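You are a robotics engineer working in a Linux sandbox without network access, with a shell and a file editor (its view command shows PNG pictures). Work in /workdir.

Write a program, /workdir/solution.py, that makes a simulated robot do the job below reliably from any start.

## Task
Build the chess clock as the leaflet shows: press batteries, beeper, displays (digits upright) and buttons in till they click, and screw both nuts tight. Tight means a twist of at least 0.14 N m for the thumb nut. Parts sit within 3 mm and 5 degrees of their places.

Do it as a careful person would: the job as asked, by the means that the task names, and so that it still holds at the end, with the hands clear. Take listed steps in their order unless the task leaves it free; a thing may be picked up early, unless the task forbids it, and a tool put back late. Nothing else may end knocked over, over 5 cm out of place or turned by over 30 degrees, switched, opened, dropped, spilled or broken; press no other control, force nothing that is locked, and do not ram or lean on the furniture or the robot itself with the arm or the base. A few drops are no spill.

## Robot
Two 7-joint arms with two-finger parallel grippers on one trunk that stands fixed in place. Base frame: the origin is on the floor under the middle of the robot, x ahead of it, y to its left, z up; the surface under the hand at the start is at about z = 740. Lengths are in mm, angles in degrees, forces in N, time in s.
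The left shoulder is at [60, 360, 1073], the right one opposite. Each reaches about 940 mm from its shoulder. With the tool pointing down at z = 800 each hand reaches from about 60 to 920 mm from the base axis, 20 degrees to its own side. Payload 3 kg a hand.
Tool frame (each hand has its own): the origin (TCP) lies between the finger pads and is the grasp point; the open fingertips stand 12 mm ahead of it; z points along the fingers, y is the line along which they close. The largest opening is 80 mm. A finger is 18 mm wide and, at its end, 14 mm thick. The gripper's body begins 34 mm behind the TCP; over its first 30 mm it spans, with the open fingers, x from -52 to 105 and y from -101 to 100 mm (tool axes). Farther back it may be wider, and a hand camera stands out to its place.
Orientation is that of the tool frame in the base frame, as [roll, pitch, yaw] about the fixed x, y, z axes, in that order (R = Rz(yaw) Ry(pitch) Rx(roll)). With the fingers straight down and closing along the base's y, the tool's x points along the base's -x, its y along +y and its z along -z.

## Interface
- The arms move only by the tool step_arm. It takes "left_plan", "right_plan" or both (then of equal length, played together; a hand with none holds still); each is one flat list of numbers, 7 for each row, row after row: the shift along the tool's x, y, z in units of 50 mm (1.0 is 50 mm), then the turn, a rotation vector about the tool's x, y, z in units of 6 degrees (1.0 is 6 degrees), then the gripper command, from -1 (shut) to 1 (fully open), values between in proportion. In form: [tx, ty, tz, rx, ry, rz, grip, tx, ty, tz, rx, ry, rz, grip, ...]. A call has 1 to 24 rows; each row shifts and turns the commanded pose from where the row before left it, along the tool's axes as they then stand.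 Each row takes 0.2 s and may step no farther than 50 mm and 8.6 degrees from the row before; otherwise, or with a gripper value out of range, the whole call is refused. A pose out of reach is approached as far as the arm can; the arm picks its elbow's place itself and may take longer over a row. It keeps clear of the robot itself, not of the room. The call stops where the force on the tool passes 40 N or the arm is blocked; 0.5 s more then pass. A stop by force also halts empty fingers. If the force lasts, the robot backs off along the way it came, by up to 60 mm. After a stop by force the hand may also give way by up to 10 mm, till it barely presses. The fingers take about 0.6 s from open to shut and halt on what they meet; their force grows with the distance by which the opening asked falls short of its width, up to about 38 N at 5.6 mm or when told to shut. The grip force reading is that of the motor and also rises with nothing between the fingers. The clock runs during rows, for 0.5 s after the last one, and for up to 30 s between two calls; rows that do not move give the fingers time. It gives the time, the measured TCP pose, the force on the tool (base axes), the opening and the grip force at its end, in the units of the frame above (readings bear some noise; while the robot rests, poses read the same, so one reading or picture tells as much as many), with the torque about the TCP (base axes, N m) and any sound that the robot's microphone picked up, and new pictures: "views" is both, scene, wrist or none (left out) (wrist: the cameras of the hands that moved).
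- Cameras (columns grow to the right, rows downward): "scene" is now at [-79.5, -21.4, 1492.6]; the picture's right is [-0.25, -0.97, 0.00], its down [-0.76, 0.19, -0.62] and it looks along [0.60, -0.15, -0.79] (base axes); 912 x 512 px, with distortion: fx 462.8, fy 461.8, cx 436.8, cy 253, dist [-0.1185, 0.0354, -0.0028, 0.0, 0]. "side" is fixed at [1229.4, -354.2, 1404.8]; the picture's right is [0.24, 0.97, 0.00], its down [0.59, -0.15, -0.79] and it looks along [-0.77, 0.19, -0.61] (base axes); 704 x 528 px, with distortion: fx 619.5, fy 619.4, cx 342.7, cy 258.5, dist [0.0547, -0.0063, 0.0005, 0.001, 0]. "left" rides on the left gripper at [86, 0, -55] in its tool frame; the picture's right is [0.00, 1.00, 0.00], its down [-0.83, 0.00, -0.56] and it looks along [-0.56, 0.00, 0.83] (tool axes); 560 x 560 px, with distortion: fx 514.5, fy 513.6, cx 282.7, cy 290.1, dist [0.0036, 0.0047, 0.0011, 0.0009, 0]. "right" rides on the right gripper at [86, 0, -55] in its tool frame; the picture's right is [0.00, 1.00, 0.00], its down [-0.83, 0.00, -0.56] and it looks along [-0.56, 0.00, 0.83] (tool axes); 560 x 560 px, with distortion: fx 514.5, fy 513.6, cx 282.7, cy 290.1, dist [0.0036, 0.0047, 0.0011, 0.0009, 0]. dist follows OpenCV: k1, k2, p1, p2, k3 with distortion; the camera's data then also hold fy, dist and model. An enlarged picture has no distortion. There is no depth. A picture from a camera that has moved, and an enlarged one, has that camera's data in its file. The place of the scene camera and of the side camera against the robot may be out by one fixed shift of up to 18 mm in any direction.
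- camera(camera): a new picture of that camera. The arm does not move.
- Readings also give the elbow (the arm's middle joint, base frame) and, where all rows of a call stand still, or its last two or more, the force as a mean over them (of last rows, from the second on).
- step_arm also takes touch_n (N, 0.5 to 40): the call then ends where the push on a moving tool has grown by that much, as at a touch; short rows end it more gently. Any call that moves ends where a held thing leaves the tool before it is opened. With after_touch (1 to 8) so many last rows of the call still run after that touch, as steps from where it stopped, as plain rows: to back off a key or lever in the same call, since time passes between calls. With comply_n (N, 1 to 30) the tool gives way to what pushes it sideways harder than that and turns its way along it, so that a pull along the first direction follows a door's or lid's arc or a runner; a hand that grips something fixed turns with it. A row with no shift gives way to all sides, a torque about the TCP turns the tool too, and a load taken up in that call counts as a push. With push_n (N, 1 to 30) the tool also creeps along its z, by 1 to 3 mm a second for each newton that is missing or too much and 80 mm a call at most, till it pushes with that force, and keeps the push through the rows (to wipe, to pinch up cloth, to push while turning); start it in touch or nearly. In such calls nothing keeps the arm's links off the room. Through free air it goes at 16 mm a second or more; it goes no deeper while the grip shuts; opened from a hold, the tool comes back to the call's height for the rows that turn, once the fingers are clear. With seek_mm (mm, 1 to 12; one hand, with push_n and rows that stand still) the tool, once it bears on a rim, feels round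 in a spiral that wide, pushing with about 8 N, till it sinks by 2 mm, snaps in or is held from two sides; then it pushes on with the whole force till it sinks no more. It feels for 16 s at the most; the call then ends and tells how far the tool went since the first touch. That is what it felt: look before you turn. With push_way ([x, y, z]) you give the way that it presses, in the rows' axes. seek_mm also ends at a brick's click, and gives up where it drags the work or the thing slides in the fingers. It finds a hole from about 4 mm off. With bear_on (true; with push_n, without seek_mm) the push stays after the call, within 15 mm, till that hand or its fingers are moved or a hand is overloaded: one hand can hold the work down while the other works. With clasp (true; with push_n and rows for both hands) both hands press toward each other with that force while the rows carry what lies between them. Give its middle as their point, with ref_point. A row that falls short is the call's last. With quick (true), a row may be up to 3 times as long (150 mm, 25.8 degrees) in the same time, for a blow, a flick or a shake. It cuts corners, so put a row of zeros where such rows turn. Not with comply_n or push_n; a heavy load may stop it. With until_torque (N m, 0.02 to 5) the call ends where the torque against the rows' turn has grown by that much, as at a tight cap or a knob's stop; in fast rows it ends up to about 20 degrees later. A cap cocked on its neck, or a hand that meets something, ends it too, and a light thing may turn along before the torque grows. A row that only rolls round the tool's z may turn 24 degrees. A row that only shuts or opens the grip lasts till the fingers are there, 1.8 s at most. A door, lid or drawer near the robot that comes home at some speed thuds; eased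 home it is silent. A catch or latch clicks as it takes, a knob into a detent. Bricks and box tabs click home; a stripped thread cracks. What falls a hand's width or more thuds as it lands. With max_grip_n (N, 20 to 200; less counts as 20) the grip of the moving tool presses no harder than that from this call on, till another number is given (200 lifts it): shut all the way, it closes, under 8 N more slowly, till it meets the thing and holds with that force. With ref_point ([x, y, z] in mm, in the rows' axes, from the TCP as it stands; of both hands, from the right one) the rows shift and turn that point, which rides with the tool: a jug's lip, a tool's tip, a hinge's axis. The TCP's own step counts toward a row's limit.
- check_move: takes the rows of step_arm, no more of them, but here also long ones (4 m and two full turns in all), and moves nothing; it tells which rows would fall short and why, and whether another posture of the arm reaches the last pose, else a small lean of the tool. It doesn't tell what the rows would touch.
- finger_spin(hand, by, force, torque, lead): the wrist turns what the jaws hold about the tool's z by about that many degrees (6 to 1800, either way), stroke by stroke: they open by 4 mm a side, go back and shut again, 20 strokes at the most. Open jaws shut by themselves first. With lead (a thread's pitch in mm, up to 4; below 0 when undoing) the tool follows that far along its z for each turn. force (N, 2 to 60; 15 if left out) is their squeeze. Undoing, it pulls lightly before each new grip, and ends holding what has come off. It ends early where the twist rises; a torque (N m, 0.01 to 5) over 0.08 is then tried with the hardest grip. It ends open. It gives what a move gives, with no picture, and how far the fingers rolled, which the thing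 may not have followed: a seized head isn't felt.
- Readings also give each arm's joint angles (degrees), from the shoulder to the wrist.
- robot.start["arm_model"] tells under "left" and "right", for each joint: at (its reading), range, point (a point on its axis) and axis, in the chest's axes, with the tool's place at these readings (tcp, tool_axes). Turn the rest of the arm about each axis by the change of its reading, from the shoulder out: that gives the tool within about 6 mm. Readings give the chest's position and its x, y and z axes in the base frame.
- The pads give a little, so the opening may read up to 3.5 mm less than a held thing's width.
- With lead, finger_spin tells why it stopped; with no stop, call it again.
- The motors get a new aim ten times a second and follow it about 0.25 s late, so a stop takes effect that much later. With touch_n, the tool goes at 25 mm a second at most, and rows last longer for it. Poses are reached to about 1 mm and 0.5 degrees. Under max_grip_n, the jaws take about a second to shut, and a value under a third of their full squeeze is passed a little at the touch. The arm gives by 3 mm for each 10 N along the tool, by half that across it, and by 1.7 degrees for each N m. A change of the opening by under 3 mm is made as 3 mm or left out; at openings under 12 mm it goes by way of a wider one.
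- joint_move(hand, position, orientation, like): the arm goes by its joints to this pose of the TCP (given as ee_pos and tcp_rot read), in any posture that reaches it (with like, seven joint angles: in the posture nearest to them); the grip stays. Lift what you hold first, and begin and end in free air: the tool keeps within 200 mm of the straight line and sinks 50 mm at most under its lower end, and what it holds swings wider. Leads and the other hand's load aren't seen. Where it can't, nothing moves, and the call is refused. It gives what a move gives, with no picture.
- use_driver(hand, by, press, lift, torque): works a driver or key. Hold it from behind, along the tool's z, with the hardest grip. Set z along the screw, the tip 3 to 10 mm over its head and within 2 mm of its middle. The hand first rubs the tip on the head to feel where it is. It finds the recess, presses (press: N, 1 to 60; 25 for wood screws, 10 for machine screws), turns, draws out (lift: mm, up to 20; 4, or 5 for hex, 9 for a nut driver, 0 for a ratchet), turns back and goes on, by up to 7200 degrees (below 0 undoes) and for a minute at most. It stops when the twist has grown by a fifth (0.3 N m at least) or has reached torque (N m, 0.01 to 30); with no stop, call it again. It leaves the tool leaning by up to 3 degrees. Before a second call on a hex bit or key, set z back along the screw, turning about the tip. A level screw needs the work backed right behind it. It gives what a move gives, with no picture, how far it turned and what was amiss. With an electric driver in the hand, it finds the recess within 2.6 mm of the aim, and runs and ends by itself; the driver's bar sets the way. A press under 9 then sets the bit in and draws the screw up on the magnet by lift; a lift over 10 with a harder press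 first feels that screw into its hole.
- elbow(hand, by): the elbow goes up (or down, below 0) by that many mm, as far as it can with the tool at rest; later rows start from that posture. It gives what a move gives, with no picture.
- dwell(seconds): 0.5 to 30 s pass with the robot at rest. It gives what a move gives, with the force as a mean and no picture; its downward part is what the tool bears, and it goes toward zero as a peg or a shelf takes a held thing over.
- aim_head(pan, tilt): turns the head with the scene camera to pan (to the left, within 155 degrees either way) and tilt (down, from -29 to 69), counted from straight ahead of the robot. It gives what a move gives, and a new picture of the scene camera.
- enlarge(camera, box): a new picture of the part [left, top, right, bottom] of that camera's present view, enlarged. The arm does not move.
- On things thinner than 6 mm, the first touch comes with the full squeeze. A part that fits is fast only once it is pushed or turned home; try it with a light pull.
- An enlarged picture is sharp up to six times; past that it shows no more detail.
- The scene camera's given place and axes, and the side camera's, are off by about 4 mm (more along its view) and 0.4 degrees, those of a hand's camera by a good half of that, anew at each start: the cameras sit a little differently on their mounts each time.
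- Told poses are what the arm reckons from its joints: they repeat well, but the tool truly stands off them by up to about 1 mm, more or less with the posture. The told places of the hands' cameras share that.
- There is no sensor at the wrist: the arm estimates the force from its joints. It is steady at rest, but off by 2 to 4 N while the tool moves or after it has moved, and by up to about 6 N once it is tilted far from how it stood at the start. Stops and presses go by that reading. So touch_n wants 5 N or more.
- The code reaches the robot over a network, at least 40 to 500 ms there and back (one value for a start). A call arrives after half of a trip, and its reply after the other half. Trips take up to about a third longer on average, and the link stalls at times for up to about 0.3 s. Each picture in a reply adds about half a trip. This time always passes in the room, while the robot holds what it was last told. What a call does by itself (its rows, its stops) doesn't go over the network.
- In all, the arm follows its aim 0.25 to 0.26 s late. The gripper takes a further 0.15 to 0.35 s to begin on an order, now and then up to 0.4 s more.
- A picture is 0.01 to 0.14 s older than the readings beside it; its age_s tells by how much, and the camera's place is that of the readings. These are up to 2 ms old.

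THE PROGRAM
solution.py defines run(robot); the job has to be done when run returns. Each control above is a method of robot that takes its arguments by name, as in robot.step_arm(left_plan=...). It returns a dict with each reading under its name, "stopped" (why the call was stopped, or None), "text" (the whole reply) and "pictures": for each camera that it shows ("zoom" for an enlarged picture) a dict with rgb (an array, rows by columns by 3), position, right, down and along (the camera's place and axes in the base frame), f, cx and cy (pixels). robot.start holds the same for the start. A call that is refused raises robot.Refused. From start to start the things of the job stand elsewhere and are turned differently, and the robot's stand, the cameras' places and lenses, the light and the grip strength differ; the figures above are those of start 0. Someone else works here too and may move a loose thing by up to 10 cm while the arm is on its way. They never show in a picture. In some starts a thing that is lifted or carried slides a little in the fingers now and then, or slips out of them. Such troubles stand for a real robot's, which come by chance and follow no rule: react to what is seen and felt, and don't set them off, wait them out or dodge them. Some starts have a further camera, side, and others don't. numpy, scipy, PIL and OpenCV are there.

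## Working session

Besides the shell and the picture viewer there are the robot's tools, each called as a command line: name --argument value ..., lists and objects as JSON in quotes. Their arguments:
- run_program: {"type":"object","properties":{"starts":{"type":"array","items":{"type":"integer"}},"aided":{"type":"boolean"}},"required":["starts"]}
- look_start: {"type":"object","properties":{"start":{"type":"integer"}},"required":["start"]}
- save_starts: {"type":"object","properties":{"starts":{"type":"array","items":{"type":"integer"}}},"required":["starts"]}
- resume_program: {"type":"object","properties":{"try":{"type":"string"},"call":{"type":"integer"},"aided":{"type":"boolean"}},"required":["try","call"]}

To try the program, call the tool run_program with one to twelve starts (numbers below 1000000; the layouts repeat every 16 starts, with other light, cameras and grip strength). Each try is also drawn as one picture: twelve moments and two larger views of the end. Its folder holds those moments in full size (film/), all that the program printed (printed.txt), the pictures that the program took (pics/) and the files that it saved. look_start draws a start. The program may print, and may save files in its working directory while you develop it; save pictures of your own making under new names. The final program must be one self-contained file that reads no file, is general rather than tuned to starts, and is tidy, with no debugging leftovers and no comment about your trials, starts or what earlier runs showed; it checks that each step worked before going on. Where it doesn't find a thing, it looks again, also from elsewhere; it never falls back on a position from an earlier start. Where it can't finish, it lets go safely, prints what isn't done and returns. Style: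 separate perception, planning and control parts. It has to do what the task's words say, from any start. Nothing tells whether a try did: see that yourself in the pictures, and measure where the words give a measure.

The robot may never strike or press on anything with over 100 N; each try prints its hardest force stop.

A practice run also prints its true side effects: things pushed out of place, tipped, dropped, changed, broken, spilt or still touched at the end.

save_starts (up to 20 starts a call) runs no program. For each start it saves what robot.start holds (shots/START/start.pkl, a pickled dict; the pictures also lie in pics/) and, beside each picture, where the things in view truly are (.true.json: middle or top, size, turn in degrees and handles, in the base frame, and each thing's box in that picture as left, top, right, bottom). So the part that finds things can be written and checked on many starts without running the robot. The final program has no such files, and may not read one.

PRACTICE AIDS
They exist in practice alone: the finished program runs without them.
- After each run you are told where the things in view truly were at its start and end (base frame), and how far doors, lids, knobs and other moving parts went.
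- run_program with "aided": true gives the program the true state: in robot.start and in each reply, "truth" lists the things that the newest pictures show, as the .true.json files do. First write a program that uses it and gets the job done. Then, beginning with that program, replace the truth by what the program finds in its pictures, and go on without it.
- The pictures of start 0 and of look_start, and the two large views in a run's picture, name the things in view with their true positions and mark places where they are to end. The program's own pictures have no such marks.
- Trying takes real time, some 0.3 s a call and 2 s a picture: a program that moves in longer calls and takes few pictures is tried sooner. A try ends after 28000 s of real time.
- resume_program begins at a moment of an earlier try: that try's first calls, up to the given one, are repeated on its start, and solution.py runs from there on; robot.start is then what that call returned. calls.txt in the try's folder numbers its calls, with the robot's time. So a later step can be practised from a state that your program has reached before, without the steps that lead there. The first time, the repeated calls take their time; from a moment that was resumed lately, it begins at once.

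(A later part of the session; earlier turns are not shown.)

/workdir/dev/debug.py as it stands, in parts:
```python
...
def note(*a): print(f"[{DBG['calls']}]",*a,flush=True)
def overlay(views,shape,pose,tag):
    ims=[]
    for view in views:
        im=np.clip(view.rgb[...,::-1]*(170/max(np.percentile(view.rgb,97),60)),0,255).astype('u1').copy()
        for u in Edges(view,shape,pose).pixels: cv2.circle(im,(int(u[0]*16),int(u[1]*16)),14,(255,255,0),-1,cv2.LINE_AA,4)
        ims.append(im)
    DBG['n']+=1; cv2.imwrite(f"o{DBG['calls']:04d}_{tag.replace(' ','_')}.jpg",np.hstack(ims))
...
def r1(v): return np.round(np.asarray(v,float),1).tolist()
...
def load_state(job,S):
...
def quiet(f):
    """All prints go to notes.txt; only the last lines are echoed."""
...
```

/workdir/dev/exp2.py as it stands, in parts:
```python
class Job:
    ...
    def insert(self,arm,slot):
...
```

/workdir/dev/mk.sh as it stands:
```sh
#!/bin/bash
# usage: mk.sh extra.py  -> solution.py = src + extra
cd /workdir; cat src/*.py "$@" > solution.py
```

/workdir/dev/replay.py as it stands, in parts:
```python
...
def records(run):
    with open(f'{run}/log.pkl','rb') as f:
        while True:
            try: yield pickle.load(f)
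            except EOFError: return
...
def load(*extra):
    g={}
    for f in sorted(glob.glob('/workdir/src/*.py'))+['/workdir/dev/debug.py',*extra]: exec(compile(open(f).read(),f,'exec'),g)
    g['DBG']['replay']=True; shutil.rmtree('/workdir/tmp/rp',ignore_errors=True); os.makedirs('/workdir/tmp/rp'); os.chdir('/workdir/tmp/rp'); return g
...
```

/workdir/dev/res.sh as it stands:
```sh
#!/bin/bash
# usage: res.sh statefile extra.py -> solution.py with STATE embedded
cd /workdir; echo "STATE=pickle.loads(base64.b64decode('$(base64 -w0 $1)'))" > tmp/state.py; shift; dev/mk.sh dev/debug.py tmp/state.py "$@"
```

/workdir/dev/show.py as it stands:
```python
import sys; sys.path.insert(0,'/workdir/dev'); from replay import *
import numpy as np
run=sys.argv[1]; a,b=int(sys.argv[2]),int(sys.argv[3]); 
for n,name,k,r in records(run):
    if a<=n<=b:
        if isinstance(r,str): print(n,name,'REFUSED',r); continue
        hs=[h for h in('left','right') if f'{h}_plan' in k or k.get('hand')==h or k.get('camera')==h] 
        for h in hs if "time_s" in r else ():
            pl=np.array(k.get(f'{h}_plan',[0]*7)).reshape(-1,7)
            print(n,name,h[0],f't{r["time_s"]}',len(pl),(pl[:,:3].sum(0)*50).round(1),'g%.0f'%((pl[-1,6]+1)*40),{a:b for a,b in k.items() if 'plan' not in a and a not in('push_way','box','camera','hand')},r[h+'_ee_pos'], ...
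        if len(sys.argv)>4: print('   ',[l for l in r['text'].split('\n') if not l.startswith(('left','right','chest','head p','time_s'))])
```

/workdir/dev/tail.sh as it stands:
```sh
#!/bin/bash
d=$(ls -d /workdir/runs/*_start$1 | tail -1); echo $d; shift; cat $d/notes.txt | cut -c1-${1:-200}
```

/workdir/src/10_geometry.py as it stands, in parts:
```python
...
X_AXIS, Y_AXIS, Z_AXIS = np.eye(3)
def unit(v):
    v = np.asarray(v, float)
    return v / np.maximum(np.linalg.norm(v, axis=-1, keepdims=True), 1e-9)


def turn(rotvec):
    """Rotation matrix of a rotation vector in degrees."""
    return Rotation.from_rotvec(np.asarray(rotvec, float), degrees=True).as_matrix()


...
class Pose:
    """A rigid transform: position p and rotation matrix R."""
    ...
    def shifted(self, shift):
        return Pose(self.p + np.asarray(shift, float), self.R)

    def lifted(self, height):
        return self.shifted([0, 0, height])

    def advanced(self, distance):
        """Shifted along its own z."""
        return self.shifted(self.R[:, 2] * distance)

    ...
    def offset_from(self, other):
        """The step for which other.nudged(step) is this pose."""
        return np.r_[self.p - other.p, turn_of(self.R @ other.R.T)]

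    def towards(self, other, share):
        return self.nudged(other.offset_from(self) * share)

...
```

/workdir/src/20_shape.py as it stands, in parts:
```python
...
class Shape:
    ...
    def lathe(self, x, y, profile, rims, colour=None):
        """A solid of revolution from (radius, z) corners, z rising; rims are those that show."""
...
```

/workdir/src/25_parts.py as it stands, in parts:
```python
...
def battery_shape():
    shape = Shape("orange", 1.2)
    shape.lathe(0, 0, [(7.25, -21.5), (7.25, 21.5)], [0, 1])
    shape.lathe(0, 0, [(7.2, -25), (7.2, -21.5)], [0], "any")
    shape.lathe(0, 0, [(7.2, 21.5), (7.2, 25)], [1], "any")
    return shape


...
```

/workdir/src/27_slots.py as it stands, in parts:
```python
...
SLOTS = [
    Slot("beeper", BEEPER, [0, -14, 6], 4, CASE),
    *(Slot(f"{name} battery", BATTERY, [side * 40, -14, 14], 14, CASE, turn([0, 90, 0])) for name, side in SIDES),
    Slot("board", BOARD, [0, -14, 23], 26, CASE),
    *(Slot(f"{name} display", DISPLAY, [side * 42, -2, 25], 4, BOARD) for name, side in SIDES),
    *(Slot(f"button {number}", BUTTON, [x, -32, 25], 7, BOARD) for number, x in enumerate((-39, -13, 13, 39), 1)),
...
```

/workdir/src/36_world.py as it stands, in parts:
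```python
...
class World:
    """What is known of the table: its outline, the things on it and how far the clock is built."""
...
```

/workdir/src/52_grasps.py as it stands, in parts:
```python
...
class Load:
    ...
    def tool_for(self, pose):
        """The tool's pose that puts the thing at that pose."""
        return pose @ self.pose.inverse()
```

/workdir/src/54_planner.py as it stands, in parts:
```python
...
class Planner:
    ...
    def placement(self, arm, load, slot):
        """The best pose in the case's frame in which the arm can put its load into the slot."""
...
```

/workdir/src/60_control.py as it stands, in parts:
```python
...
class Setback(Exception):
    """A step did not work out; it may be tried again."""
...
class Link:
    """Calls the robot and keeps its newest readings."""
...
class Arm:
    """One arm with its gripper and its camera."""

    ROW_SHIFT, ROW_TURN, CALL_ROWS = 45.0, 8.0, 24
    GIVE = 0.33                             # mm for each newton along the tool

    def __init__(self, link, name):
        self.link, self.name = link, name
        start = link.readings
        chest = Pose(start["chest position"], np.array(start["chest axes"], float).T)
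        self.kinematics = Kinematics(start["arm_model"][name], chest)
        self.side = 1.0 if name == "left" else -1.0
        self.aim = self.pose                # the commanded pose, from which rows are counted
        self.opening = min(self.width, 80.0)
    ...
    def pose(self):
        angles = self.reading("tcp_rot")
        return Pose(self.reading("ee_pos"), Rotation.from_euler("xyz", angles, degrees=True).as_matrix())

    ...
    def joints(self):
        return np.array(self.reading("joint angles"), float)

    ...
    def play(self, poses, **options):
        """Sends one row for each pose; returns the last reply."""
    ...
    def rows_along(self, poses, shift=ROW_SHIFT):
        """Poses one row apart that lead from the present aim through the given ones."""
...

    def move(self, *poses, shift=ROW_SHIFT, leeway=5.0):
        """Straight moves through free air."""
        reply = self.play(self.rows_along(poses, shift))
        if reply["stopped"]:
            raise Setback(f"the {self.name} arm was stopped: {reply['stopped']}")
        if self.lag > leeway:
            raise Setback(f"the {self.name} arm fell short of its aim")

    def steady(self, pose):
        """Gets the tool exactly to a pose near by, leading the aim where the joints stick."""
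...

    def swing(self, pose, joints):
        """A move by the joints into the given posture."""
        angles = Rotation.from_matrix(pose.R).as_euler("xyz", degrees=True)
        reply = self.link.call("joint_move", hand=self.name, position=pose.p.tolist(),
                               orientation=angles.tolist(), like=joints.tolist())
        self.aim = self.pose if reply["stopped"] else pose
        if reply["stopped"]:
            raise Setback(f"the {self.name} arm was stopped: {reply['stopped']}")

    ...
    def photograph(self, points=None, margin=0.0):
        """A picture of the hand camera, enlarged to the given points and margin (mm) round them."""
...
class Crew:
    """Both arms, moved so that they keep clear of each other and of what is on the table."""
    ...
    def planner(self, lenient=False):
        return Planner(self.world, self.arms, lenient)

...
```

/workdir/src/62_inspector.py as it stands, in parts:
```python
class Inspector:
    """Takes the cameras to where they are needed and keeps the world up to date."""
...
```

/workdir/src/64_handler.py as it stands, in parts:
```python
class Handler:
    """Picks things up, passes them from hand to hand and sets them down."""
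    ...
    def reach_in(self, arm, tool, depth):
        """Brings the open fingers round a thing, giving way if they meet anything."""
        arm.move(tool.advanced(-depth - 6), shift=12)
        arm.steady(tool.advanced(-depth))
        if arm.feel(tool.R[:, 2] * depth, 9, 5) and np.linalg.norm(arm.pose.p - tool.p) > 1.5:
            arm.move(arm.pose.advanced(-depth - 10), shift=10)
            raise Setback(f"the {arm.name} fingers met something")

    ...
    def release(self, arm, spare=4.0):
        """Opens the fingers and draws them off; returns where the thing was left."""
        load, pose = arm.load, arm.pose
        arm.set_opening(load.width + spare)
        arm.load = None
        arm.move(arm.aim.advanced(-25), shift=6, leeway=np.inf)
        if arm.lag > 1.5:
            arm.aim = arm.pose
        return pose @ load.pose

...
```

```bash
cd /workdir; cat runs/018_start4/notes.txt | cut -c1-250; python dev/show.py runs/018_start4 0 300 | cut -c1-260 | tail -70
```

```text
short helix [-0.6, -0.7, -3.4, -0.0, 0.2, -0.1] [ 21.2  35.2  15.5  99.1 -12.2  47.3 -72.5] [ 34.  37.   1.  99.  -1.  44. -79.]
[51]  swing [21.2, 35.2, 15.5, 99.1, -12.2, 47.3, -72.5] [33.7, 29.5, 1.5, 98.3, -0.9, 52.2, -79.4]
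short helixflat [-0.6, -0.3, -3.3, 0.1, -0.1, -0.1] [ 56.6  41.1 -30.1  93.9  24.9  51.9 107.1] [ 47.  41. -18.  94.  16.  47. 112.]
[93]  swing [56.6, 41.1, -30.1, 93.9, 24.9, 51.9, 107.1] [51.3, 34.5, -23.8, 93.5, 16.1, 55.3, 112.0]
short helix [-1.0, 0.2, -3.2, -0.1, 0.0, 0.1] [ 22.8  20.3   9.7 122.8  -5.6  37.4 -53.7] [ 31.  23.   1. 123.  -1.  34. -57.]
[148]  swing [22.8, 20.3, 9.7, 122.8, -5.6, 37.4, -53.7] [31.1, 14.2, 1.5, 122.3, -0.5, 43.5, -57.0]
short slow [0.3, 0.3, -3.1, 0.2, 0.1, -0.1] [ 48.2  41.5 -20.   89.5  16.8  51.8  87.5] [32. 42.  0. 90. -0. 48. 97.]
[170]  swing [48.2, 41.5, -20.0, 89.5, 16.8, 51.8, 87.5] [31.5, 35.4, 0.4, 88.6, -0.3, 56.1, 97.0]
short fast [0.2, -0.8, -3.6, -0.2, 0.0, 0.1] [ 11.6  42.8  24.   88.4 -20.4  53.3 -47.8] [ 30.  43.   1.  89.  -1.  48. -59.]
[199]  swing [11.6, 42.8, 24.0, 88.4, -20.4, 53.3, -47.8] [30.0, 35.7, 1.1, 88.0, -0.8, 56.3, -58.6]
short helixflat [-1.0, 0.3, -3.6, -0.1, -0.0, 0.2] [  9.1  44.   27.8  87.8 -23.5  54.1 -70.6] [ 30.  43.   1.  89.  -1.  49. -83.]
[290]  swing [9.1, 44.0, 27.8, 87.8, -23.5, 54.1, -70.6] [30.4, 35.8, 1.2, 87.9, -0.9, 56.3, -83.1]
short helix [0.5, 0.4, -3.5, 0.1, 0.3, 0.2] [ 35.4  24.1  -1.9 116.3   0.9  39.4 -81.8] [ 32.  27.   1. 116.  -1.  37. -81.]
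[346]  swing [35.4, 24.1, -1.9, 116.3, 0.9, 39.4, -81.8] [31.9, 18.9, 1.6, 115.2, -0.7, 45.9, -81.0]
short helixflat [0.0, -0.7, -3.6, 0.1, 0.0, -0.2] [ 48.5  24.7  -9.7 115.5   6.2  40.3  34.9] [ 38.  27.   1. 116.  -1.  37.  40.]
[387]  swing [48.5, 24.7, -9.7, 115.5, 6.2, 40.3, 34.9] [37.6, 19.1, 1.6, 114.9, -0.7, 46.0, 39.6]
short helixflat [-1.0, -0.0, -5.7, -0.2, 0.1, -0.1] [26.6 45.9  4.9 78.2 -4.1 55.9  7.2] [30. 48.  1. 79. -1. 53.  6.]
[418]  swing [26.6, 45.9, 4.9, 78.2, -4.1, 55.9, 7.2] [29.8, 41.9, 0.6, 77.4, -0.5, 60.7, 5.5]
short helixflat [-0.9, 0.3, -3.2, 0.1, 0.0, -0.1] [ 62.5  36.  -27.6 101.3  21.4  48.  114.8] [ 65.  40. -30. 101.  26.  46. 112.]
[449]  swing [62.5, 36.0, -27.6, 101.3, 21.4, 48.0, 114.8] [72.3, 34.5, -39.7, 100.3, 26.3, 54.8, 112.0]
fast 13 mean [ 0.17 -0.22  1.32  0.19 -0.07  1.21  0.22] sd [0.38 0.55 1.07 0.46 0.43 1.08 0.08] max 1.24
slow 13 mean [ 0.14 -0.06  1.22  0.1  -0.05  0.95  0.21] sd [0.42 0.31 0.88 0.32 0.3  0.98 0.09] max 0.89
slow+fb 14 mean [ 0.09  0.08  1.62  0.14 -0.03  1.32  0.21] sd [0.34 0.32 1.01 0.37 0.34 1.01 0.07] max 0.94
helix 11 mean [ 0.25 -0.14  1.58  0.27 -0.11  1.41  0.2 ] sd [0.45 0.53 0.68 0.36 0.42 0.68 0.07] max 1.26
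helix+fb 14 mean [ 0.14 -0.03  2.74  0.29  0.02  2.52  0.19] sd [0.48 0.36 0.87 0.41 0.31 0.71 0.06] max 0.91
helixflat 9 mean [0.33 0.03 1.89 0.38 0.15 1.87 0.16] sd [0.25 0.57 0.65 0.22 0.67 0.48 0.06] max 1.19
helix4 14 mean [ 0.19 -0.08  1.91  0.21 -0.04  1.62  0.18] sd [0.3  0.69 0.94 0.28 0.66 0.84 0.06] max 1.47
231 step_arm r t567.2 17 [106.5 451.8  59. ] g80 {} [687.2, -53.0, 940.0] [-179.8, 0.2, 89.6] F [-0.3, -0.1, 3.4] T [0.07, 0.0, -0.14] w 79.9  
232 step_arm r t568.5 2 [0. 0. 0.] g80 {} [686.4, -52.1, 939.9] [180.0, 0.2, 89.8] F [-0.2, -0.5, 1.5] T [-0.02, 0.03, -0.21] w 79.9  
233 step_arm r t570.2 3 [ 0.  0. 65.] g80 {} [686.2, -52.5, 875.0] [180.0, 0.2, 89.8] F [0.3, -1.0, 2.1] T [0.07, 0.26, -0.2] w 79.9  
234 step_arm r t571.9 4 [ 0.  0. 25.] g80 {} [686.6, -52.8, 850.1] [180.0, 0.2, 89.8] F [0.1, -0.9, 3.9] T [0.01, 0.02, -0.22] w 79.9  
235 step_arm r t573.7 4 [0. 0. 3.] g80 {'touch_n': 9} [686.6, -52.2, 847.0] [180.0, 0.2, 89.8] F [0.5, -0.5, 2.8] T [-0.06, 0.26, 0.01] w 79.9  
236 step_arm r t575.3 3 [  0.  -0. -28.] g80 {} [686.7, -52.7, 875.1] [180.0, 0.2, 89.8] F [-0.5, 0.1, 0.6] T [-0.2, -0.01, -0.14] w 79.9  
237 step_arm r t576.6 2 [ 0.  0. 13.] g80 {} [686.5, -52.6, 862.2] [180.0, 0.2, 89.8] F [0.1, -0.3, 2.8] T [-0.07, -0.03, -0.17] w 79.9  
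238 step_arm r t580.2 13 [ 0.  0. 12.] g80 {} [686.7, -52.1, 850.6] [180.0, 0.2, 89.8] F [0.1, 0.0, 1.7] T [-0.16, 0.02, -0.17] w 79.9  
239 step_arm r t582.0 4 [0. 0. 3.] g80 {'touch_n': 9} [686.6, -52.1, 847.2] [180.0, 0.2, 89.8] F [0.0, -0.6, 3.3] T [-0.15, 0.03, -0.03] w 79.9  
240 step_arm r t583.7 3 [  0.   0. -28.] g80 {} [686.2, -52.5, 875.3] [179.9, 0.2, 89.8] F [0.6, -1.3, 3.3] T [-0.05, 0.08, -0.1] w 79.9  
241 step_arm r t585.0 2 [ 0.  0. 13.] g80 {} [686.1, -52.7, 862.0] [180.0, 0.2, 89.8] F [0.0, -0.7, 2.0] T [-0.14, 0.12, -0.19] w 79.9  
242 step_arm r t588.6 13 [ 0.  0. 12.] g80 {} [686.0, -52.8, 850.7] [180.0, 0.2, 89.8] F [-1.9, 0.2, 1.8] T [-0.11, -0.19, -0.18] w 79.9  
243 step_arm r t589.9 2 [  0.7  -0.2 -12. ] g80 {} [686.3, -51.3, 862.2] [180.0, 0.2, 89.8] F [0.7, 0.8, 1.4] T [-0.21, 0.08, -0.21] w 79.9  
244 step_arm r t593.4 13 [ 0.  0. 12.] g80 {} [686.5, -51.4, 850.7] [180.0, 0.2, 89.8] F [0.0, -2.4, 1.9] T [0.09, -0.2, -0.16] w 79.9  
245 step_arm r t595.1 4 [0. 0. 3.] g80 {'touch_n': 9} [686.4, -51.5, 847.6] [180.0, 0.2, 89.8] F [-1.2, -1.8, 1.8] T [0.0, -0.27, -0.11] w 79.9  
246 step_arm r t596.8 3 [ -0.7   0.2 -28. ] g80 {} [686.8, -52.2, 875.7] [180.0, 0.2, 89.8] F [-1.2, -0.1, 2.5] T [-0.1, 0.0, -0.21] w 79.9  
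247 step_arm r t598.3 3 [ 0.  0. 17.] g80 {} [686.8, -52.1, 858.6] [180.0, 0.1, 89.8] F [0.1, 0.1, 2.4] T [-0.24, 0.07, -0.01] w 79.9  
248 step_arm r t604.0 24 [ 0. -0.  8.] g80 {} [686.2, -52.0, 850.8] [180.0, 0.2, 89.8] F [-0.3, -0.9, 2.1] T [-0.12, -0.06, -0.13] w 79.9  
249 step_arm r t605.8 4 [0. 0. 3.] g80 {'touch_n': 9} [686.1, -52.1, 847.4] [180.0, 0.2, 89.8] F [0.5, -1.3, 2.7] T [-0.05, 0.11, 0.01] w 79.9  
250 step_arm r t607.6 4 [  0.   0. -28.] g80 {} [686.3, -52.5, 875.8] [179.9, 0.2, 89.8] F [1.5, -0.8, 1.8] T [-0.02, 0.17, -0.21] w 79.9  
251 step_arm r t609.1 3 [ 0.  0. 17.] g80 {} [686.1, -52.6, 859.3] [180.0, 0.2, 89.8] F [-0.9, -0.1, 1.6] T [-0.02, -0.14, -0.23] w 79.9  
252 step_arm r t614.8 24 [ 0. -0.  8.] g80 {} [686.1, -52.5, 852.1] [180.0, 0.2, 89.8] F [-0.3, -0.8, 2.0] T [-0.07, -0.02, -0.11] w 79.9  
253 step_arm r t616.2 2 [ 0.4 -0.3 -8. ] g80 {} [686.5, -52.1, 860.0] [179.9, 0.2, 89.8] F [0.0, -1.0, -0.4] T [0.1, 0.11, -0.2] w 79.9  
254 step_arm r t621.9 24 [ 0. -0.  8.] g80 {} [686.6, -52.1, 852.9] [180.0, 0.2, 89.8] F [0.5, 0.8, 2.9] T [-0.28, 0.01, 0.02] w 79.9  
255 step_arm r t623.6 4 [0. 0. 3.] g80 {'touch_n': 9} [686.6, -51.8, 849.4] [180.0, 0.2, 89.8] F [-0.5, 0.7, 2.7] T [-0.22, -0.25, -0.1] w 79.9  
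256 step_arm r t625.4 3 [ -0.4   0.3 -28. ] g80 {} [686.2, -52.9, 877.3] [-180.0, 0.2, 89.9] F [0.9, -0.1, 2.1] T [-0.02, 0.1, -0.09] w 79.9  
257 step_arm r t626.9 3 [ 0.  0. 17.] g80 {} [686.6, -52.7, 860.5] [-180.0, 0.2, 89.8] F [0.3, 0.2, 3.1] T [-0.13, 0.1, -0.16] w 79.9  
258 step_arm r t632.6 24 [0. 0. 8.] g80 {} [686.7, -52.4, 852.5] [-180.0, 0.2, 89.8] F [0.1, 0.2, 1.4] T [-0.12, 0.03, -0.26] w 79.9  
259 step_arm r t634.4 4 [0. 0. 3.] g80 {'touch_n': 9} [686.7, -52.6, 849.1] [-180.0, 0.2, 89.8] F [0.4, -0.1, 2.5] T [-0.21, 0.12, -0.09] w 79.9  
260 step_arm r t636.1 3 [  0.   0. -28.] g80 {} [687.0, -52.5, 877.4] [179.9, 0.2, 89.8] F [0.2, -0.7, 1.9] T [-0.12, 0.13, -0.09] w 79.9  
261 step_arm r t637.6 3 [ 0.  0. 17.] g80 {} [686.8, -52.6, 859.7] [-180.0, 0.2, 89.8] F [-0.6, 0.0, 3.8] T [-0.17, -0.06, -0.18] w 79.9  
262 step_arm r t643.3 24 [0. 0. 8.] g80 {} [687.1, -52.7, 852.9] [-180.0, 0.2, 89.8] F [-0.8, 0.3, 1.7] T [-0.19, -0.23, -0.2] w 79.9  
263 step_arm r t645.0 4 [0. 0. 3.] g80 {'touch_n': 9} [687.1, -52.8, 849.7] [-180.0, 0.2, 89.8] F [0.6, 0.0, 2.6] T [-0.12, 0.03, -0.2] w 79.9  
264 step_arm r t650.7 24 [ 21.8  27.2 -88.4] g80 {} [668.8, -7.9, 936.9] [179.8, -0.2, -116.3] F [0.1, -0.8, 1.4] T [-0.05, 0.0, -0.18] w 79.9  
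265 step_arm r t653.0 7 [-13.9   6.8  -4.5] g80 {} [662.8, 7.0, 941.2] [180.0, -0.3, -65.1] F [-1.7, -0.9, 2.4] T [0.03, -0.22, -0.31] w 79.9  
266 step_arm r t654.3 2 [0. 0. 0.] g80 {} [662.8, 7.0, 941.2] [179.9, -0.3, -65.3] F [-1.5, -1.2, 2.1] T [0.05, -0.2, -0.31] w 79.9  
267 step_arm r t655.8 2 [ 0.  0. 65.] g80 {} [663.4, 6.7, 876.1] [180.0, 0.2, -65.2] F [0.8, -0.2, 1.8] T [-0.11, -0.09, -0.22] w 79.9  
268 step_arm r t657.6 4 [ 0.  0. 25.] g80 {} [663.0, 6.7, 850.9] [179.9, 0.2, -65.2] F [-0.6, -1.1, 2.1] T [-0.19, -0.03, -0.1] w 79.9  
269 step_arm r t659.3 4 [0. 0. 3.] g80 {'touch_n': 9} [663.1, 6.8, 848.3] [179.9, 0.2, -65.2] F [-0.6, -0.5, 3.3] T [-0.1, -0.03, -0.17] w 79.9  
270 step_arm r t661.0 4 [  0.   0. -28.] g80 {} [662.6, 6.7, 876.5] [-179.9, 0.2, -65.2] F [-0.8, 1.6, 2.4] T [-0.37, 0.02, 0.07] w 79.9  
271 step_arm r t662.4 2 [ 0.  0. 13.] g80 {} [662.4, 6.9, 863.8] [179.9, 0.2, -65.2] F [0.8, -0.8, 2.7] T [0.0, 0.11, 0.01] w 79.9  
272 step_arm r t665.9 13 [ 0.  0. 12.] g80 {} [663.0, 7.0, 851.2] [179.9, 0.2, -65.2] F [0.8, -0.2, 1.3] T [-0.11, -0.09, -0.02] w 79.9  
273 step_arm r t667.6 4 [0. 0. 3.] g80 {'touch_n': 9} [662.7, 6.8, 848.5] [179.9, 0.2, -65.2] F [-0.3, -0.2, 3.5] T [-0.04, -0.16, -0.03] w 79.9  
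274 step_arm r t669.2 3 [  0.   0. -28.] g80 {} [663.1, 6.6, 876.7] [179.9, 0.2, -65.2] F [0.1, -1.2, 2.4] T [-0.07, 0.09, -0.2] w 79.9  
275 step_arm r t670.6 2 [ 0.  0. 13.] g80 {} [662.7, 6.8, 863.9] [179.9, 0.1, -65.2] F [-0.6, 0.0, 2.9] T [-0.07, 0.1, -0.04] w 79.9  
276 step_arm r t674.1 13 [ 0.  0. 12.] g80 {} [663.1, 6.7, 851.9] [179.9, 0.2, -65.2] F [-0.7, 0.8, 2.0] T [-0.33, 0.02, -0.09] w 79.9  
277 step_arm r t675.4 2 [ -1.    0.8 -12. ] g80 {} [661.7, 7.8, 863.3] [179.9, 0.2, -65.2] F [-0.8, 0.0, 1.9] T [-0.3, -0.1, -0.09] w 79.9  
278 step_arm r t678.8 13 [ 0.  0. 12.] g80 {} [661.8, 7.8, 852.4] [179.9, 0.2, -65.2] F [1.4, 1.1, 1.9] T [-0.22, 0.07, -0.03] w 79.9  
279 step_arm r t680.6 4 [0. 0. 3.] g80 {'touch_n': 9} [662.1, 7.8, 848.6] [179.9, 0.2, -65.2] F [0.8, 0.6, 1.5] T [-0.19, 0.1, -0.06] w 79.9  
280 step_arm r t682.3 3 [  1.   -0.8 -28. ] g80 {} [663.3, 7.0, 876.9] [180.0, 0.2, -65.2] F [-0.1, -0.2, 2.2] T [-0.09, -0.01, -0.14] w 79.9  
281 step_arm r t683.8 3 [ 0.  0. 17.] g80 {} [663.4, 6.8, 860.0] [179.9, 0.1, -65.2] F [-1.1, -1.2, 2.3] T [-0.07, -0.04, -0.08] w 79.9  
282 step_arm r t689.6 24 [-0.  0.  8.] g80 {} [663.3, 7.5, 852.7] [179.9, 0.2, -65.2] F [1.6, -1.2, 3.2] T [-0.09, 0.24, -0.12] w 79.9  
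283 step_arm r t691.2 4 [0. 0. 3.] g80 {'touch_n': 9} [663.2, 7.3, 849.3] [179.9, 0.2, -65.2] F [0.5, 0.6, 2.9] T [-0.27, 0.04, -0.27] w 79.9  
284 step_arm r t693.0 3 [  0.   0. -28.] g80 {} [663.0, 6.4, 877.6] [179.9, 0.2, -65.2] F [-0.4, -0.5, 2.6] T [0.0, -0.03, 0.05] w 79.9  
285 step_arm r t694.5 3 [ 0.  0. 17.] g80 {} [662.8, 7.1, 860.1] [179.9, 0.2, -65.2] F [-0.3, -1.6, 2.6] T [-0.03, -0.02, 0.05] w 79.9  
286 step_arm r t700.2 24 [-0.  0.  8.] g80 {} [662.6, 7.5, 852.5] [179.9, 0.2, -65.2] F [0.0, -0.4, 1.3] T [-0.15, 0.03, -0.03] w 79.9  
287 step_arm r t701.5 2 [-0.1  0.7 -8. ] g80 {} [662.3, 7.3, 861.2] [179.9, 0.2, -65.2] F [0.9, 0.1, 1.3] T [-0.12, -0.02, -0.16] w 79.9  
288 step_arm r t707.2 24 [0. 0. 8.] g80 {} [662.6, 7.1, 854.3] [179.9, 0.2, -65.2] F [-0.1, 0.4, 2.5] T [-0.2, 0.0, -0.17] w 79.9  
289 step_arm r t708.9 4 [0. 0. 3.] g80 {'touch_n': 9} [662.5, 7.1, 850.9] [179.9, 0.2, -65.2] F [0.4, 0.2, 3.4] T [-0.2, 0.08, -0.2] w 79.9  
290 step_arm r t710.6 4 [  0.1  -0.7 -28. ] g80 {} [662.9, 7.0, 878.6] [180.0, 0.1, -65.2] F [0.0, -0.3, 2.2] T [-0.12, 0.1, -0.08] w 79.9  
291 joint_move r t712.4 1 [0 0 0] g40 {'position': [661.9421551825556, 7.257114240742297, 930.0], 'orientation': [180.0, 0.0, -65.00000000000001], 'like': [30.3732550801941, 35.763279328288284, 1.2222879325659304, 87.9012426009701, -0.8593087636153707, 56.3392
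292 step_arm r t713.7 2 [ 0.  0. 55.] g80 {} [663.1, 7.0, 875.2] [179.8, -0.1, -64.9] F [-0.5, 0.5, 0.3] T [-0.28, -0.05, -0.09] w 79.9  
293 step_arm r t715.3 3 [ 0.  0. 17.] g80 {} [662.0, 7.3, 858.1] [179.7, -0.1, -64.9] F [0.3, -0.4, 3.7] T [-0.1, 0.12, -0.04] w 79.9  
294 step_arm r t721.0 24 [ 0. -0.  8.] g80 {} [662.1, 7.1, 850.5] [179.7, -0.1, -64.9] F [-1.2, 0.5, 2.2] T [-0.08, -0.09, 0.03] w 79.9  
295 step_arm r t722.8 4 [0. 0. 3.] g80 {'touch_n': 9} [662.4, 6.9, 847.6] [179.8, -0.1, -64.9] F [-0.5, -0.5, 2.0] T [-0.12, -0.03, -0.08] w 79.9  
296 step_arm r t728.6 24 [ 22.5 -28.3 -87.9] g80 {} [664.6, -42.5, 935.4] [-179.4, 0.4, 141.4] F [0.9, -1.1, 1.2] T [-0.12, 0.05, -0.09] w 79.9  
297 step_arm r t731.0 7 [-14.4  -7.   -4.4] g80 {} [665.8, -59.1, 940.3] [-179.9, 0.0, 89.9] F [-0.9, 0.6, 1.9] T [-0.15, -0.03, -0.25] w 79.9  
298 step_arm r t732.3 2 [0. 0. 0.] g80 {} [666.0, -59.1, 940.2] [-179.9, 0.0, 90.2] F [-0.5, 0.3, 2.1] T [-0.16, -0.11, -0.29] w 79.9  
299 step_arm r t734.4 2 [ 0.  0. 65.] g80 {} [666.6, -59.6, 875.6] [-179.9, 0.0, 90.2] F [-0.5, 0.1, 2.2] T [-0.03, -0.05, -0.19] w 79.9  
300 step_arm r t736.9 4 [ 0.  0. 25.] g80 {} [666.3, -59.6, 850.3] [-179.9, 0.0, 90.2] F [1.4, -0.8, 2.5] T [0.09, 0.11, -0.09] w 79.9  
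```

View /workdir/start0/pics/000_scene.png

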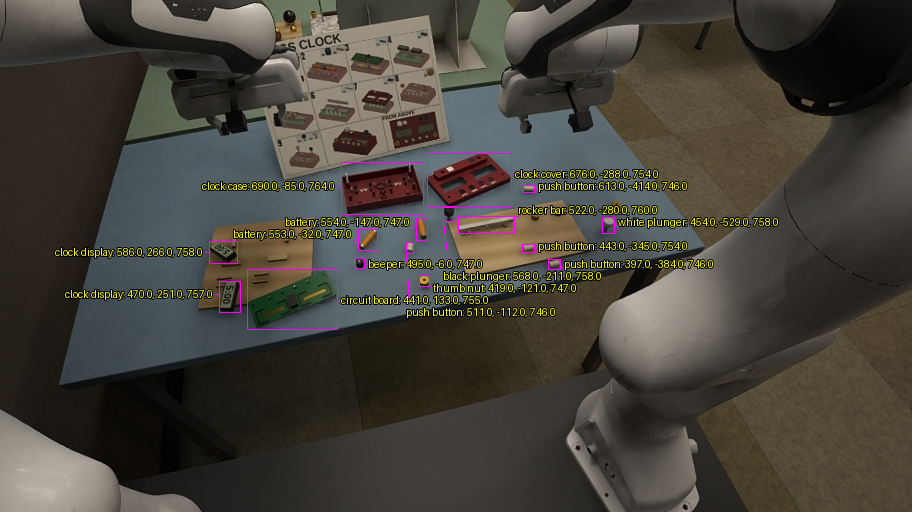

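```bash
cd /workdir; cat > tmp/t20.py <<'E'
import sys; sys.path.insert(0,'/workdir/dev'); from replay import *
g=load(); globals().update(g)
run=sys.argv[1]; a,b=int(sys.argv[2]),int(sys.argv[3]); h=sys.argv[4]
aim=None
for n,name,k,r in records('/workdir/'+run):
    if isinstance(r,str) or h+'_ee_pos' not in r: continue
    P=Pose(r[h+'_ee_pos'],Rotation.from_euler('xyz',r[h+'_tcp_rot'],degrees=True).as_matrix())
    if aim is None: aim=P
    if name=='joint_move' and k['hand']==h: aim=Pose(k['position'],Rotation.from_euler('xyz',k['orientation'],degrees=True).as_matrix())
    if h+'_plan' in k:
        pl=np.array(k[h+'_plan']).reshape(-1,7); a0=aim
        for row in pl: aim=aim@Pose(row[:3]*50,turn(row[3:6]*6))
        if r['stopped']: aim=P
        if a<=n<=b: print(n,len(pl),r1(aim.p-a0.p),'T' if 'touch_n' in k else '','err',r1(P.offset_from(aim)),[l[:80] for l in r['text'].split('\n') if not l.startswith(('left','right','chest','head p','time_s'))][:2])
E
python tmp/t20.py runs/018_start4 231 296 right
```

```text
231 17 [255.8, 447.9, -60.0]  err [1.4, -0.9, 0.0, -0.2, 0.2, -0.4] []
232 2 [0.0, 0.0, 0.0]  err [0.6, -0.0, -0.1, -0.2, 0.0, -0.2] []
233 3 [0.0, 0.0, -65.0]  err [0.4, -0.4, 0.0, -0.2, 0.0, -0.2] []
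234 4 [0.0, 0.0, -25.0]  err [0.8, -0.7, 0.1, -0.2, 0.0, -0.2] []
235 4 [0.0, 0.0, -3.0] T err [0.8, -0.1, 0.0, -0.2, 0.0, -0.2] []
236 3 [-0.0, -0.0, 28.0]  err [0.9, -0.6, 0.1, -0.2, 0.0, -0.2] []
237 2 [0.0, 0.0, -13.0]  err [0.7, -0.5, 0.2, -0.2, 0.0, -0.2] []
238 13 [0.0, 0.0, -12.0]  err [0.9, -0.0, 0.6, -0.2, 0.0, -0.2] []
239 4 [0.0, 0.0, -3.0] T err [0.8, -0.0, 0.2, -0.2, 0.0, -0.2] []
240 3 [-0.0, -0.0, 28.0]  err [0.4, -0.4, 0.3, -0.2, -0.1, -0.2] []
241 2 [0.0, 0.0, -13.0]  err [0.3, -0.6, 0.0, -0.2, 0.0, -0.2] []
242 13 [0.0, 0.0, -12.0]  err [0.2, -0.7, 0.7, -0.2, 0.0, -0.2] []
243 2 [-0.2, 0.7, 12.0]  err [0.7, 0.0, 0.2, -0.2, 0.0, -0.2] []
244 13 [0.0, 0.0, -12.0]  err [0.9, -0.1, 0.7, -0.2, 0.0, -0.2] []
245 4 [0.0, 0.0, -3.0] T err [0.8, -0.2, 0.6, -0.2, 0.0, -0.2] []
246 3 [0.2, -0.7, 28.0]  err [1.0, -0.1, 0.7, -0.2, 0.0, -0.2] []
247 3 [0.0, 0.0, -17.0]  err [1.0, -0.0, 0.6, -0.1, 0.0, -0.2] []
248 24 [0.0, 0.0, -8.0]  err [0.4, 0.1, 0.8, -0.2, 0.0, -0.2] []
249 4 [0.0, 0.0, -3.0] T err [0.3, -0.0, 0.4, -0.2, 0.0, -0.2] []
250 4 [-0.0, -0.0, 28.0]  err [0.5, -0.4, 0.8, -0.2, -0.1, -0.2] []
251 3 [0.0, 0.0, -17.0]  err [0.3, -0.5, 1.3, -0.2, 0.0, -0.2] []
252 24 [0.0, 0.0, -8.0]  err [0.3, -0.4, 2.1, -0.2, 0.0, -0.2] []
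253 2 [-0.3, 0.4, 8.0]  err [1.0, -0.5, 2.0, -0.2, -0.1, -0.2] []
254 24 [0.0, 0.0, -8.0]  err [1.1, -0.5, 2.9, -0.2, 0.0, -0.2] []
255 4 [0.0, 0.0, -3.0] T err [1.1, -0.2, 2.4, -0.2, 0.0, -0.2] []
256 3 [0.3, -0.4, 28.0]  err [0.4, -0.8, 2.3, -0.2, 0.0, -0.1] []
257 3 [0.0, 0.0, -17.0]  err [0.8, -0.6, 2.5, -0.2, 0.0, -0.2] []
258 24 [0.0, 0.0, -8.0]  err [0.9, -0.3, 2.5, -0.2, 0.0, -0.2] []
259 4 [0.0, 0.0, -3.0] T err [0.9, -0.5, 2.1, -0.2, 0.0, -0.2] []
260 3 [-0.0, -0.0, 28.0]  err [1.2, -0.4, 2.4, -0.2, -0.1, -0.2] []
261 3 [0.0, 0.0, -17.0]  err [1.0, -0.5, 1.7, -0.2, 0.0, -0.2] []
262 24 [0.0, 0.0, -8.0]  err [1.3, -0.6, 2.9, -0.2, 0.0, -0.2] []
263 4 [0.0, 0.0, -3.0] T err [1.3, -0.7, 2.7, -0.2, 0.0, -0.2] []
264 24 [-17.9, 44.5, 88.5]  err [0.9, -0.3, 1.4, -0.2, 0.1, -0.1] []
265 7 [-6.0, 14.8, 4.5]  err [0.9, -0.3, 1.2, -0.3, -0.1, -0.1] []
266 2 [0.0, 0.0, 0.0]  err [0.9, -0.3, 1.2, -0.3, -0.0, -0.3] []
267 2 [0.0, -0.0, -65.0]  err [1.5, -0.6, 1.1, 0.2, 0.1, -0.2] []
268 4 [0.0, -0.0, -25.0]  err [1.1, -0.6, 0.9, 0.1, 0.2, -0.2] []
269 4 [0.0, -0.0, -3.0] T err [1.2, -0.5, 1.3, 0.1, 0.2, -0.2] []
270 4 [-0.0, 0.0, 28.0]  err [0.7, -0.6, 1.5, 0.2, -0.0, -0.2] []
271 2 [0.0, -0.0, -13.0]  err [0.5, -0.4, 1.8, 0.1, 0.2, -0.2] []
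272 13 [0.0, -0.0, -12.0]  err [1.1, -0.3, 1.2, 0.1, 0.2, -0.2] []
273 4 [0.0, -0.0, -3.0] T err [0.8, -0.5, 1.5, 0.1, 0.2, -0.2] []
274 3 [-0.0, 0.0, 28.0]  err [1.2, -0.7, 1.7, 0.1, 0.2, -0.2] []
275 2 [0.0, -0.0, -13.0]  err [0.8, -0.5, 1.9, 0.0, 0.1, -0.2] []
276 13 [0.0, -0.0, -12.0]  err [1.2, -0.6, 1.9, 0.1, 0.2, -0.2] []
277 2 [-1.2, 0.6, 12.0]  err [0.9, -0.0, 1.3, 0.1, 0.2, -0.2] []
278 13 [0.0, -0.0, -12.0]  err [1.0, -0.0, 2.4, 0.1, 0.2, -0.2] []
279 4 [0.0, -0.0, -3.0] T err [1.3, -0.0, 1.6, 0.1, 0.2, -0.2] []
280 3 [1.2, -0.6, 28.0]  err [1.4, -0.3, 1.9, 0.2, 0.1, -0.2] []
281 3 [0.0, -0.0, -17.0]  err [1.5, -0.5, 2.0, 0.0, 0.1, -0.2] []
282 24 [0.0, -0.0, -8.0]  err [1.4, 0.2, 2.7, 0.1, 0.2, -0.2] []
283 4 [0.0, -0.0, -3.0] T err [1.3, 0.0, 2.3, 0.1, 0.2, -0.2] []
284 3 [-0.0, 0.0, 28.0]  err [1.1, -0.9, 2.6, 0.1, 0.2, -0.2] []
285 3 [0.0, -0.0, -17.0]  err [0.9, -0.2, 2.1, 0.1, 0.2, -0.2] []
286 24 [0.0, -0.0, -8.0]  err [0.7, 0.2, 2.5, 0.1, 0.2, -0.2] []
287 2 [-0.7, -0.2, 8.0]  err [1.0, 0.3, 3.2, 0.1, 0.2, -0.2] []
288 24 [0.0, -0.0, -8.0]  err [1.3, 0.1, 4.3, 0.1, 0.2, -0.2] []
289 4 [0.0, -0.0, -3.0] T err [1.2, 0.1, 3.9, 0.1, 0.2, -0.2] []
290 4 [0.7, 0.2, 28.0]  err [1.0, -0.3, 3.6, 0.1, 0.0, -0.2] []
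292 2 [0.0, -0.0, -55.0]  err [1.2, -0.3, 0.2, -0.2, 0.1, 0.1] []
293 3 [0.0, 0.0, -17.0]  err [0.1, 0.0, 0.1, -0.2, 0.2, 0.1] []
294 24 [0.0, -0.0, -8.0]  err [0.2, -0.2, 0.5, -0.2, 0.2, 0.1] []
295 4 [0.0, 0.0, -3.0] T err [0.5, -0.4, 0.6, -0.2, 0.1, 0.1] []
296 24 [3.0, -49.5, 88.5]  err [-0.4, -0.2, -0.1, -0.1, 0.1, -0.0] []
```

```bash
cd /workdir; python - <<'E'
import re
s=open('src/60_control.py').read()
old=s[s.index("    def move(self, *poses"):s.index("    def swing(self")]
new='''    def move(self, *poses, shift=ROW_SHIFT, leeway=7.0):
        """Straight moves through free air; the aim is then drawn towards where the tool is."""
        reply = self.play(self.rows_along(poses, shift))
        lag = self.lag
        self.aim = self.aim.towards(self.pose, 0.6 if lag < 7 else 1.0)
        if reply["stopped"]:
            raise Setback(f"the {self.name} arm was stopped: {reply['stopped']}")
        if lag > leeway:
            raise Setback(f"the {self.name} arm fell short of its aim")

    def glide(self, pose, way):
        """Comes to a pose slowly and along a direction, which leaves the least error in the joints."""
        self.move(pose.shifted(-12 * way), shift=15)
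        self.move(pose.shifted(-5 * way), shift=1.2)
        self.move(pose, shift=1.0)

    def feel(self, shift, force, pace=2.0):
        """Moves by that shift, or till the push has grown by that force; tells whether it has."""
        start, way = self.aim, unit(shift)
        reply = self.play(self.rows_along([start.shifted(shift)], pace), touch_n=force)
        if "row's line" in (reply["stopped"] or ""):
            self.aim = start.shifted(way * ((self.pose.p - start.p) @ way))
        elif reply["stopped"]:
            raise Setback(f"the {self.name} arm was stopped: {reply['stopped']}")
        return bool(reply["stopped"])

    def seek(self, width, force):
        """Feels round on a rim for the way in."""
        self.play([self.aim] * 3, push_n=force, push_way=(-self.aim.R[2]).tolist(), seek_mm=width)

'''
s=s.replace(old,new).replace("    GIVE = 0.33                             # mm for each newton along the tool\n","")
open('src/60_control.py','w').write(s)
s=open('src/64_handler.py').read()
s=s.replace('''        arm.move(tool.advanced(-depth - 6), shift=12)
        arm.steady(tool.advanced(-depth))
''','''        arm.glide(tool.advanced(-depth), tool.R[:, 2])
''').replace('''        if arm.lag > 1.5:
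            arm.aim = arm.pose
''','')
open('src/64_handler.py','w').write(s)
s=open('src/25_parts.py').read()
s=s.replace('''    shape.lathe(0, 0, [(7.2, -25), (7.2, -21.5)], [0], "any")
    shape.lathe(0, 0, [(7.2, 21.5), (7.2, 25)], [1], "any")
''','''    shape.lathe(0, 0, [(6.75, -25), (7.2, -24.5), (7.2, -21.5)], [0, 1], "any")
    shape.lathe(0, 0, [(7.2, 21.5), (7.2, 24.5), (6.75, 25)], [1, 2], "any")
''')
open('src/25_parts.py','w').write(s)
E
ls runs/016_start4/ | grep '^s'; cat runs/016_start4/notes.txt | cut -c1-200 | tail -32
cat > dev/exp5.py <<'E'
class Job:
    def __init__(self,robot):
        self.world=World(); self.crew=Crew(Link(robot),self.world); self.inspector=Inspector(self.crew); self.handler=Handler(self.crew,self.inspector)
def run(robot):
    job=Job(robot); load_state(job,STATE); W=job.world
    arm=next(a for a in job.crew.arms if a.load); slot=SLOTS[1]; load=arm.load
    place=job.crew.planner().placement(arm,load,slot).pose; frame=W.clock.pose; tool=load.tool_for(frame@place)
    st=lambda t:note(' ',t,r1(frame.R.T@(arm.pose.p-tool.p)),'aim',r1(frame.R.T@(arm.aim.p-tool.p)),'F',r1(arm.force),'w',arm.width)
    st('start'); t=arm.feel(-(slot.entry+7)*Z_AXIS,6); st(f'touch {t}')
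    arm.seek(3,10); st('seek')
    arm.play([arm.aim]*3); st('still')
    t=arm.feel(-12*Z_AXIS,20,1); st(f'press {t}')
    arm.play([arm.aim]*3); st('still')
    job.handler.release(arm); st('released')
    arm.opening=80; arm.move(arm.aim.lifted(40))
    v=arm.photograph((frame@place)(slot.kind.shape.corners),25); overlay([v],slot.kind.shape,frame@place,'done '+slot.name)
run=quiet(run)
E
```

```text
s0053_begun.pkl
s0082_above_beeper.pkl
s0093_beeper.pkl
s0122_above_left_battery.pkl
s0137_left_battery.pkl
s0164_above_right_battery.pkl
s0172_right_battery.pkl
solution.py
[155]  held battery [0.5, -0.2, 0.0, -0.0, 0.1, -0.0] sup0.81
[156]  measured clock [608.8, -31.3, 764.5] tilt0.0 d [0.0, -0.1, 0.2] sup [0.63]
[158]  measured clock [608.8, -31.4, 764.5] tilt0.0 d [0.0, -0.1, -0.0] sup [0.62, 0.46]
[158]  frame [0.0, 0.0, 0.0, 0.0, 0.0, 0.0]
[164]   steady [0.6, 0.4, 17.3] F [-1.3, 0.8, 2.6] w 13.2
[165]   touch True [-0.1, 0.7, 4.4] F [0.0, 0.7, 0.8] w 13.2
[166]    ! step_arm snap 
[168]  push 12 [-0.2, 0.7, 1.2] [1.7, 0.5, 1.1]
[172] board left 10 [602.0, 169.7, 758.5]
[174]  swing [9.7, -28.7, -29.3, 147.4, -15.5, 59.2, -8.4] [-19.9, -25.4, -0.9, 147.9, -0.4, 57.5, -20.4]
[182]  measured board [598.1, 169.1, 763.9] tilt5.4 d [-0.0, 0.1, 0.1] sup [0.63, 0.67]
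Traceback (most recent call last):
  File "solution.py", line 2184, in g
    try: f(robot)
         ~^^^^^^^
  File "solution.py", line 2223, in run
    arm=job.fetch(slot); job.insert(arm,slot); save_state(job,slot.name)
  File "solution.py", line 2194, in fetch
    self.handler.pick_up(pick,slot); arm=pick.arm; P=self.crew.planner()
    ~~~~~~~~~~~~~~~~~~~~^^^^^^^^^^^
  File "solution.py", line 2030, in pick_up
    self.grip(arm, Load(thing, pick.grasp.pose.inverse(), pick.grasp.width))
    ~~~~~~~~~^^^^^^^^^^^^^^^^^^^^^^^^^^^^^^^^^^^^^^^^^^^^^^^^^^^^^^^^^^^^^^^
  File "solution.py", line 2126, in <lambda>
    old=getattr(cls,name); setattr(cls,name,lambda self,*a,**k:f(old,self,*a,**k))
                                                               ~^^^^^^^^^^^^^^^^^
  File "solution.py", line 2160, in _
    old(self,arm,load); note(' grip',arm.name,load.kind.name,arm.width,'at',r1(load.pose.p))
    ~~~^^^^^^^^^^^^^^^
  File "solution.py", line 2048, in grip
    raise Setback(f"the fingers closed to {width:.1f} mm on the {load.kind.name}")
<run_path>.Setback: the fingers closed to 0.0 mm on the board
```

```bash
cd /workdir; sed -n 120,126p runs/016_start4/calls.txt | cut -c1-150; dev/res.sh runs/016_start4/s0122_above_left_battery.pkl dev/exp5.py
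```

```text
120 209.8 s step_arm
121 211.2 s step_arm
122 212.5 s step_arm
123 214.4 s step_arm
124 216.3 s step_arm
125 217.6 s step_arm
126 219.1 s step_arm
```

```bash
cd /workdir; head -3 runs/016_start4/calls.txt; python dev/show.py runs/016_start4 121 124 | cut -c1-200
```

```text
1 3.2 s step_arm
2 4.5 s step_arm
3 6.6 s step_arm
121 step_arm l t211.2 2 [ 0.1  0.4 -0.1] g0 {} [595.3, 8.5, 779.7] [-179.8, -0.4, 89.9] F [1.0, -1.1, -0.3] T [0.06, 0.02, -0.12] w 13.2  
122 step_arm l t212.5 2 [-0.  -0.3  0.4] g0 {} [595.3, 8.5, 779.6] [-179.8, -0.4, 89.9] F [0.9, -1.0, -0.3] T [0.05, 0.01, -0.12] w 13.2  
123 step_arm l t214.4 9 [-0.1  0.1 21. ] g0 {'touch_n': 7} [595.6, 8.1, 776.6] [-179.9, 0.0, 90.1] F [-0.4, 0.2, 2.7] T [-0.1, -0.1, -0.13] w 13.2  stopped in row 4 (left hand): the force on the tool 
124 step_arm l t216.3 5 [0. 0. 0.] g0 {'push_n': 12} [595.7, 8.0, 774.1] [179.9, 0.5, 90.1] F [0.9, 1.1, 10.6] T [-0.43, 0.17, -0.08] w 13.2  
```

resume_program --try "016_start4" --call 122 --aided true

```text
start 4: the program ran to its end; ended at 213 s after 0 calls; force stops 0; side effects: clock cell is still touched; picture: runs/019_start4/film.png
truly, at the start (base frame, mm): clock case middle [610.0, -30.0, 764.0], turned -90.0 degrees; circuit board middle [599.0, 169.0, 763.0], turned -168.0 degrees; rocker bar middle [572.0, -230.0, 760.0], turned -90.0 degrees; clock cover middle [790.0, -337.0, 754.0], turned -30.0 degrees; white plunger middle [481.0, -50.0, 758.0], turned 117.0 degrees; black plunger middle [426.0, -258.0, 758.0], turned -174.0 degrees; battery middle [499.0, 58.0, 747.0], turned -48.0 degrees; battery middle [760.0, 169.0, 747.0], turned 135.0 degrees; beeper middle [516.0, -90.0, 747.0], turned 152.0 degrees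; clock display middle [433.0, 202.0, 747.0], turned 110.0 degrees; clock display middle [698.0, 4.0, 747.0], turned 77.0 degrees; push button middle [760.0, -60.0, 746.0], turned -87.0 degrees; push button middle [541.0, -288.0, 754.0], turned -166.0 degrees; push button middle [548.0, -136.0, 746.0], turned -2.0 degrees; push button middle [690.0, -477.0, 746.0], turned -175.0 degrees; thumb nut middle [449.0, -437.0, 747.0], turned 173.0 degrees
truly, at the end (base frame, mm): clock case middle [610.0, -30.0, 764.0], turned -90.0 degrees; circuit board middle [599.0, 169.0, 763.0], turned -168.0 degrees; rocker bar middle [572.0, -230.0, 760.0], turned -90.0 degrees; clock cover middle [790.0, -337.0, 754.0], turned -30.0 degrees; white plunger middle [481.0, -50.0, 758.0], turned 117.0 degrees; black plunger middle [426.0, -258.0, 758.0], turned -174.0 degrees; battery middle [499.0, 58.0, 747.0], turned -48.0 degrees; battery middle [595.0, 8.0, 769.0], turned 90.0 degrees; beeper middle [596.0, -30.0, 753.0], turned 104.0 degrees; clock display middle [433.0, 202.0, 747.0], turned 110.0 degrees; clock display middle [698.0, 4.0, 747.0], turned 77.0 degrees; push button middle [760.0, -60.0, 746.0], turned -87.0 degrees; push button middle [541.0, -288.0, 754.0], turned -166.0 degrees; push button middle [548.0, -136.0, 746.0], turned -2.0 degrees; push button middle [690.0, -477.0, 746.0], turned -175.0 degrees; thumb nut middle [449.0, -437.0, 747.0], turned 173.0 degrees
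    self.lens = View(start["pictures"][name])
                     ~~~~~~~~~~~~~~~~~^^^^^^
KeyError: 'left'
```

```bash
cd /workdir; dev/tail.sh 4 330
```

```text
/workdir/runs/019_start4
Traceback (most recent call last):
  File "solution.py", line 2172, in g
    try: f(robot)
         ~^^^^^^^
  File "solution.py", line 2181, in run
    job=Job(robot); load_state(job,STATE); W=job.world
  File "solution.py", line 2179, in __init__
    self.world=World(); self.crew=Crew(Link(robot),self.world); self.inspector=Inspector(self.crew); self.handler=Handler(self.crew,self.inspector)
                                  ~~~~^^^^^^^^^^^^^^^^^^^^^^^^
  File "solution.py", line 1845, in __init__
    self.arms = [Arm(link, name) for name in ("left", "right")]
                 ~~~^^^^^^^^^^^^
  File "solution.py", line 1691, in __init__
    self.lens = View(start["pictures"][name])
                     ~~~~~~~~~~~~~~~~~^^^^^^
KeyError: 'left'
```

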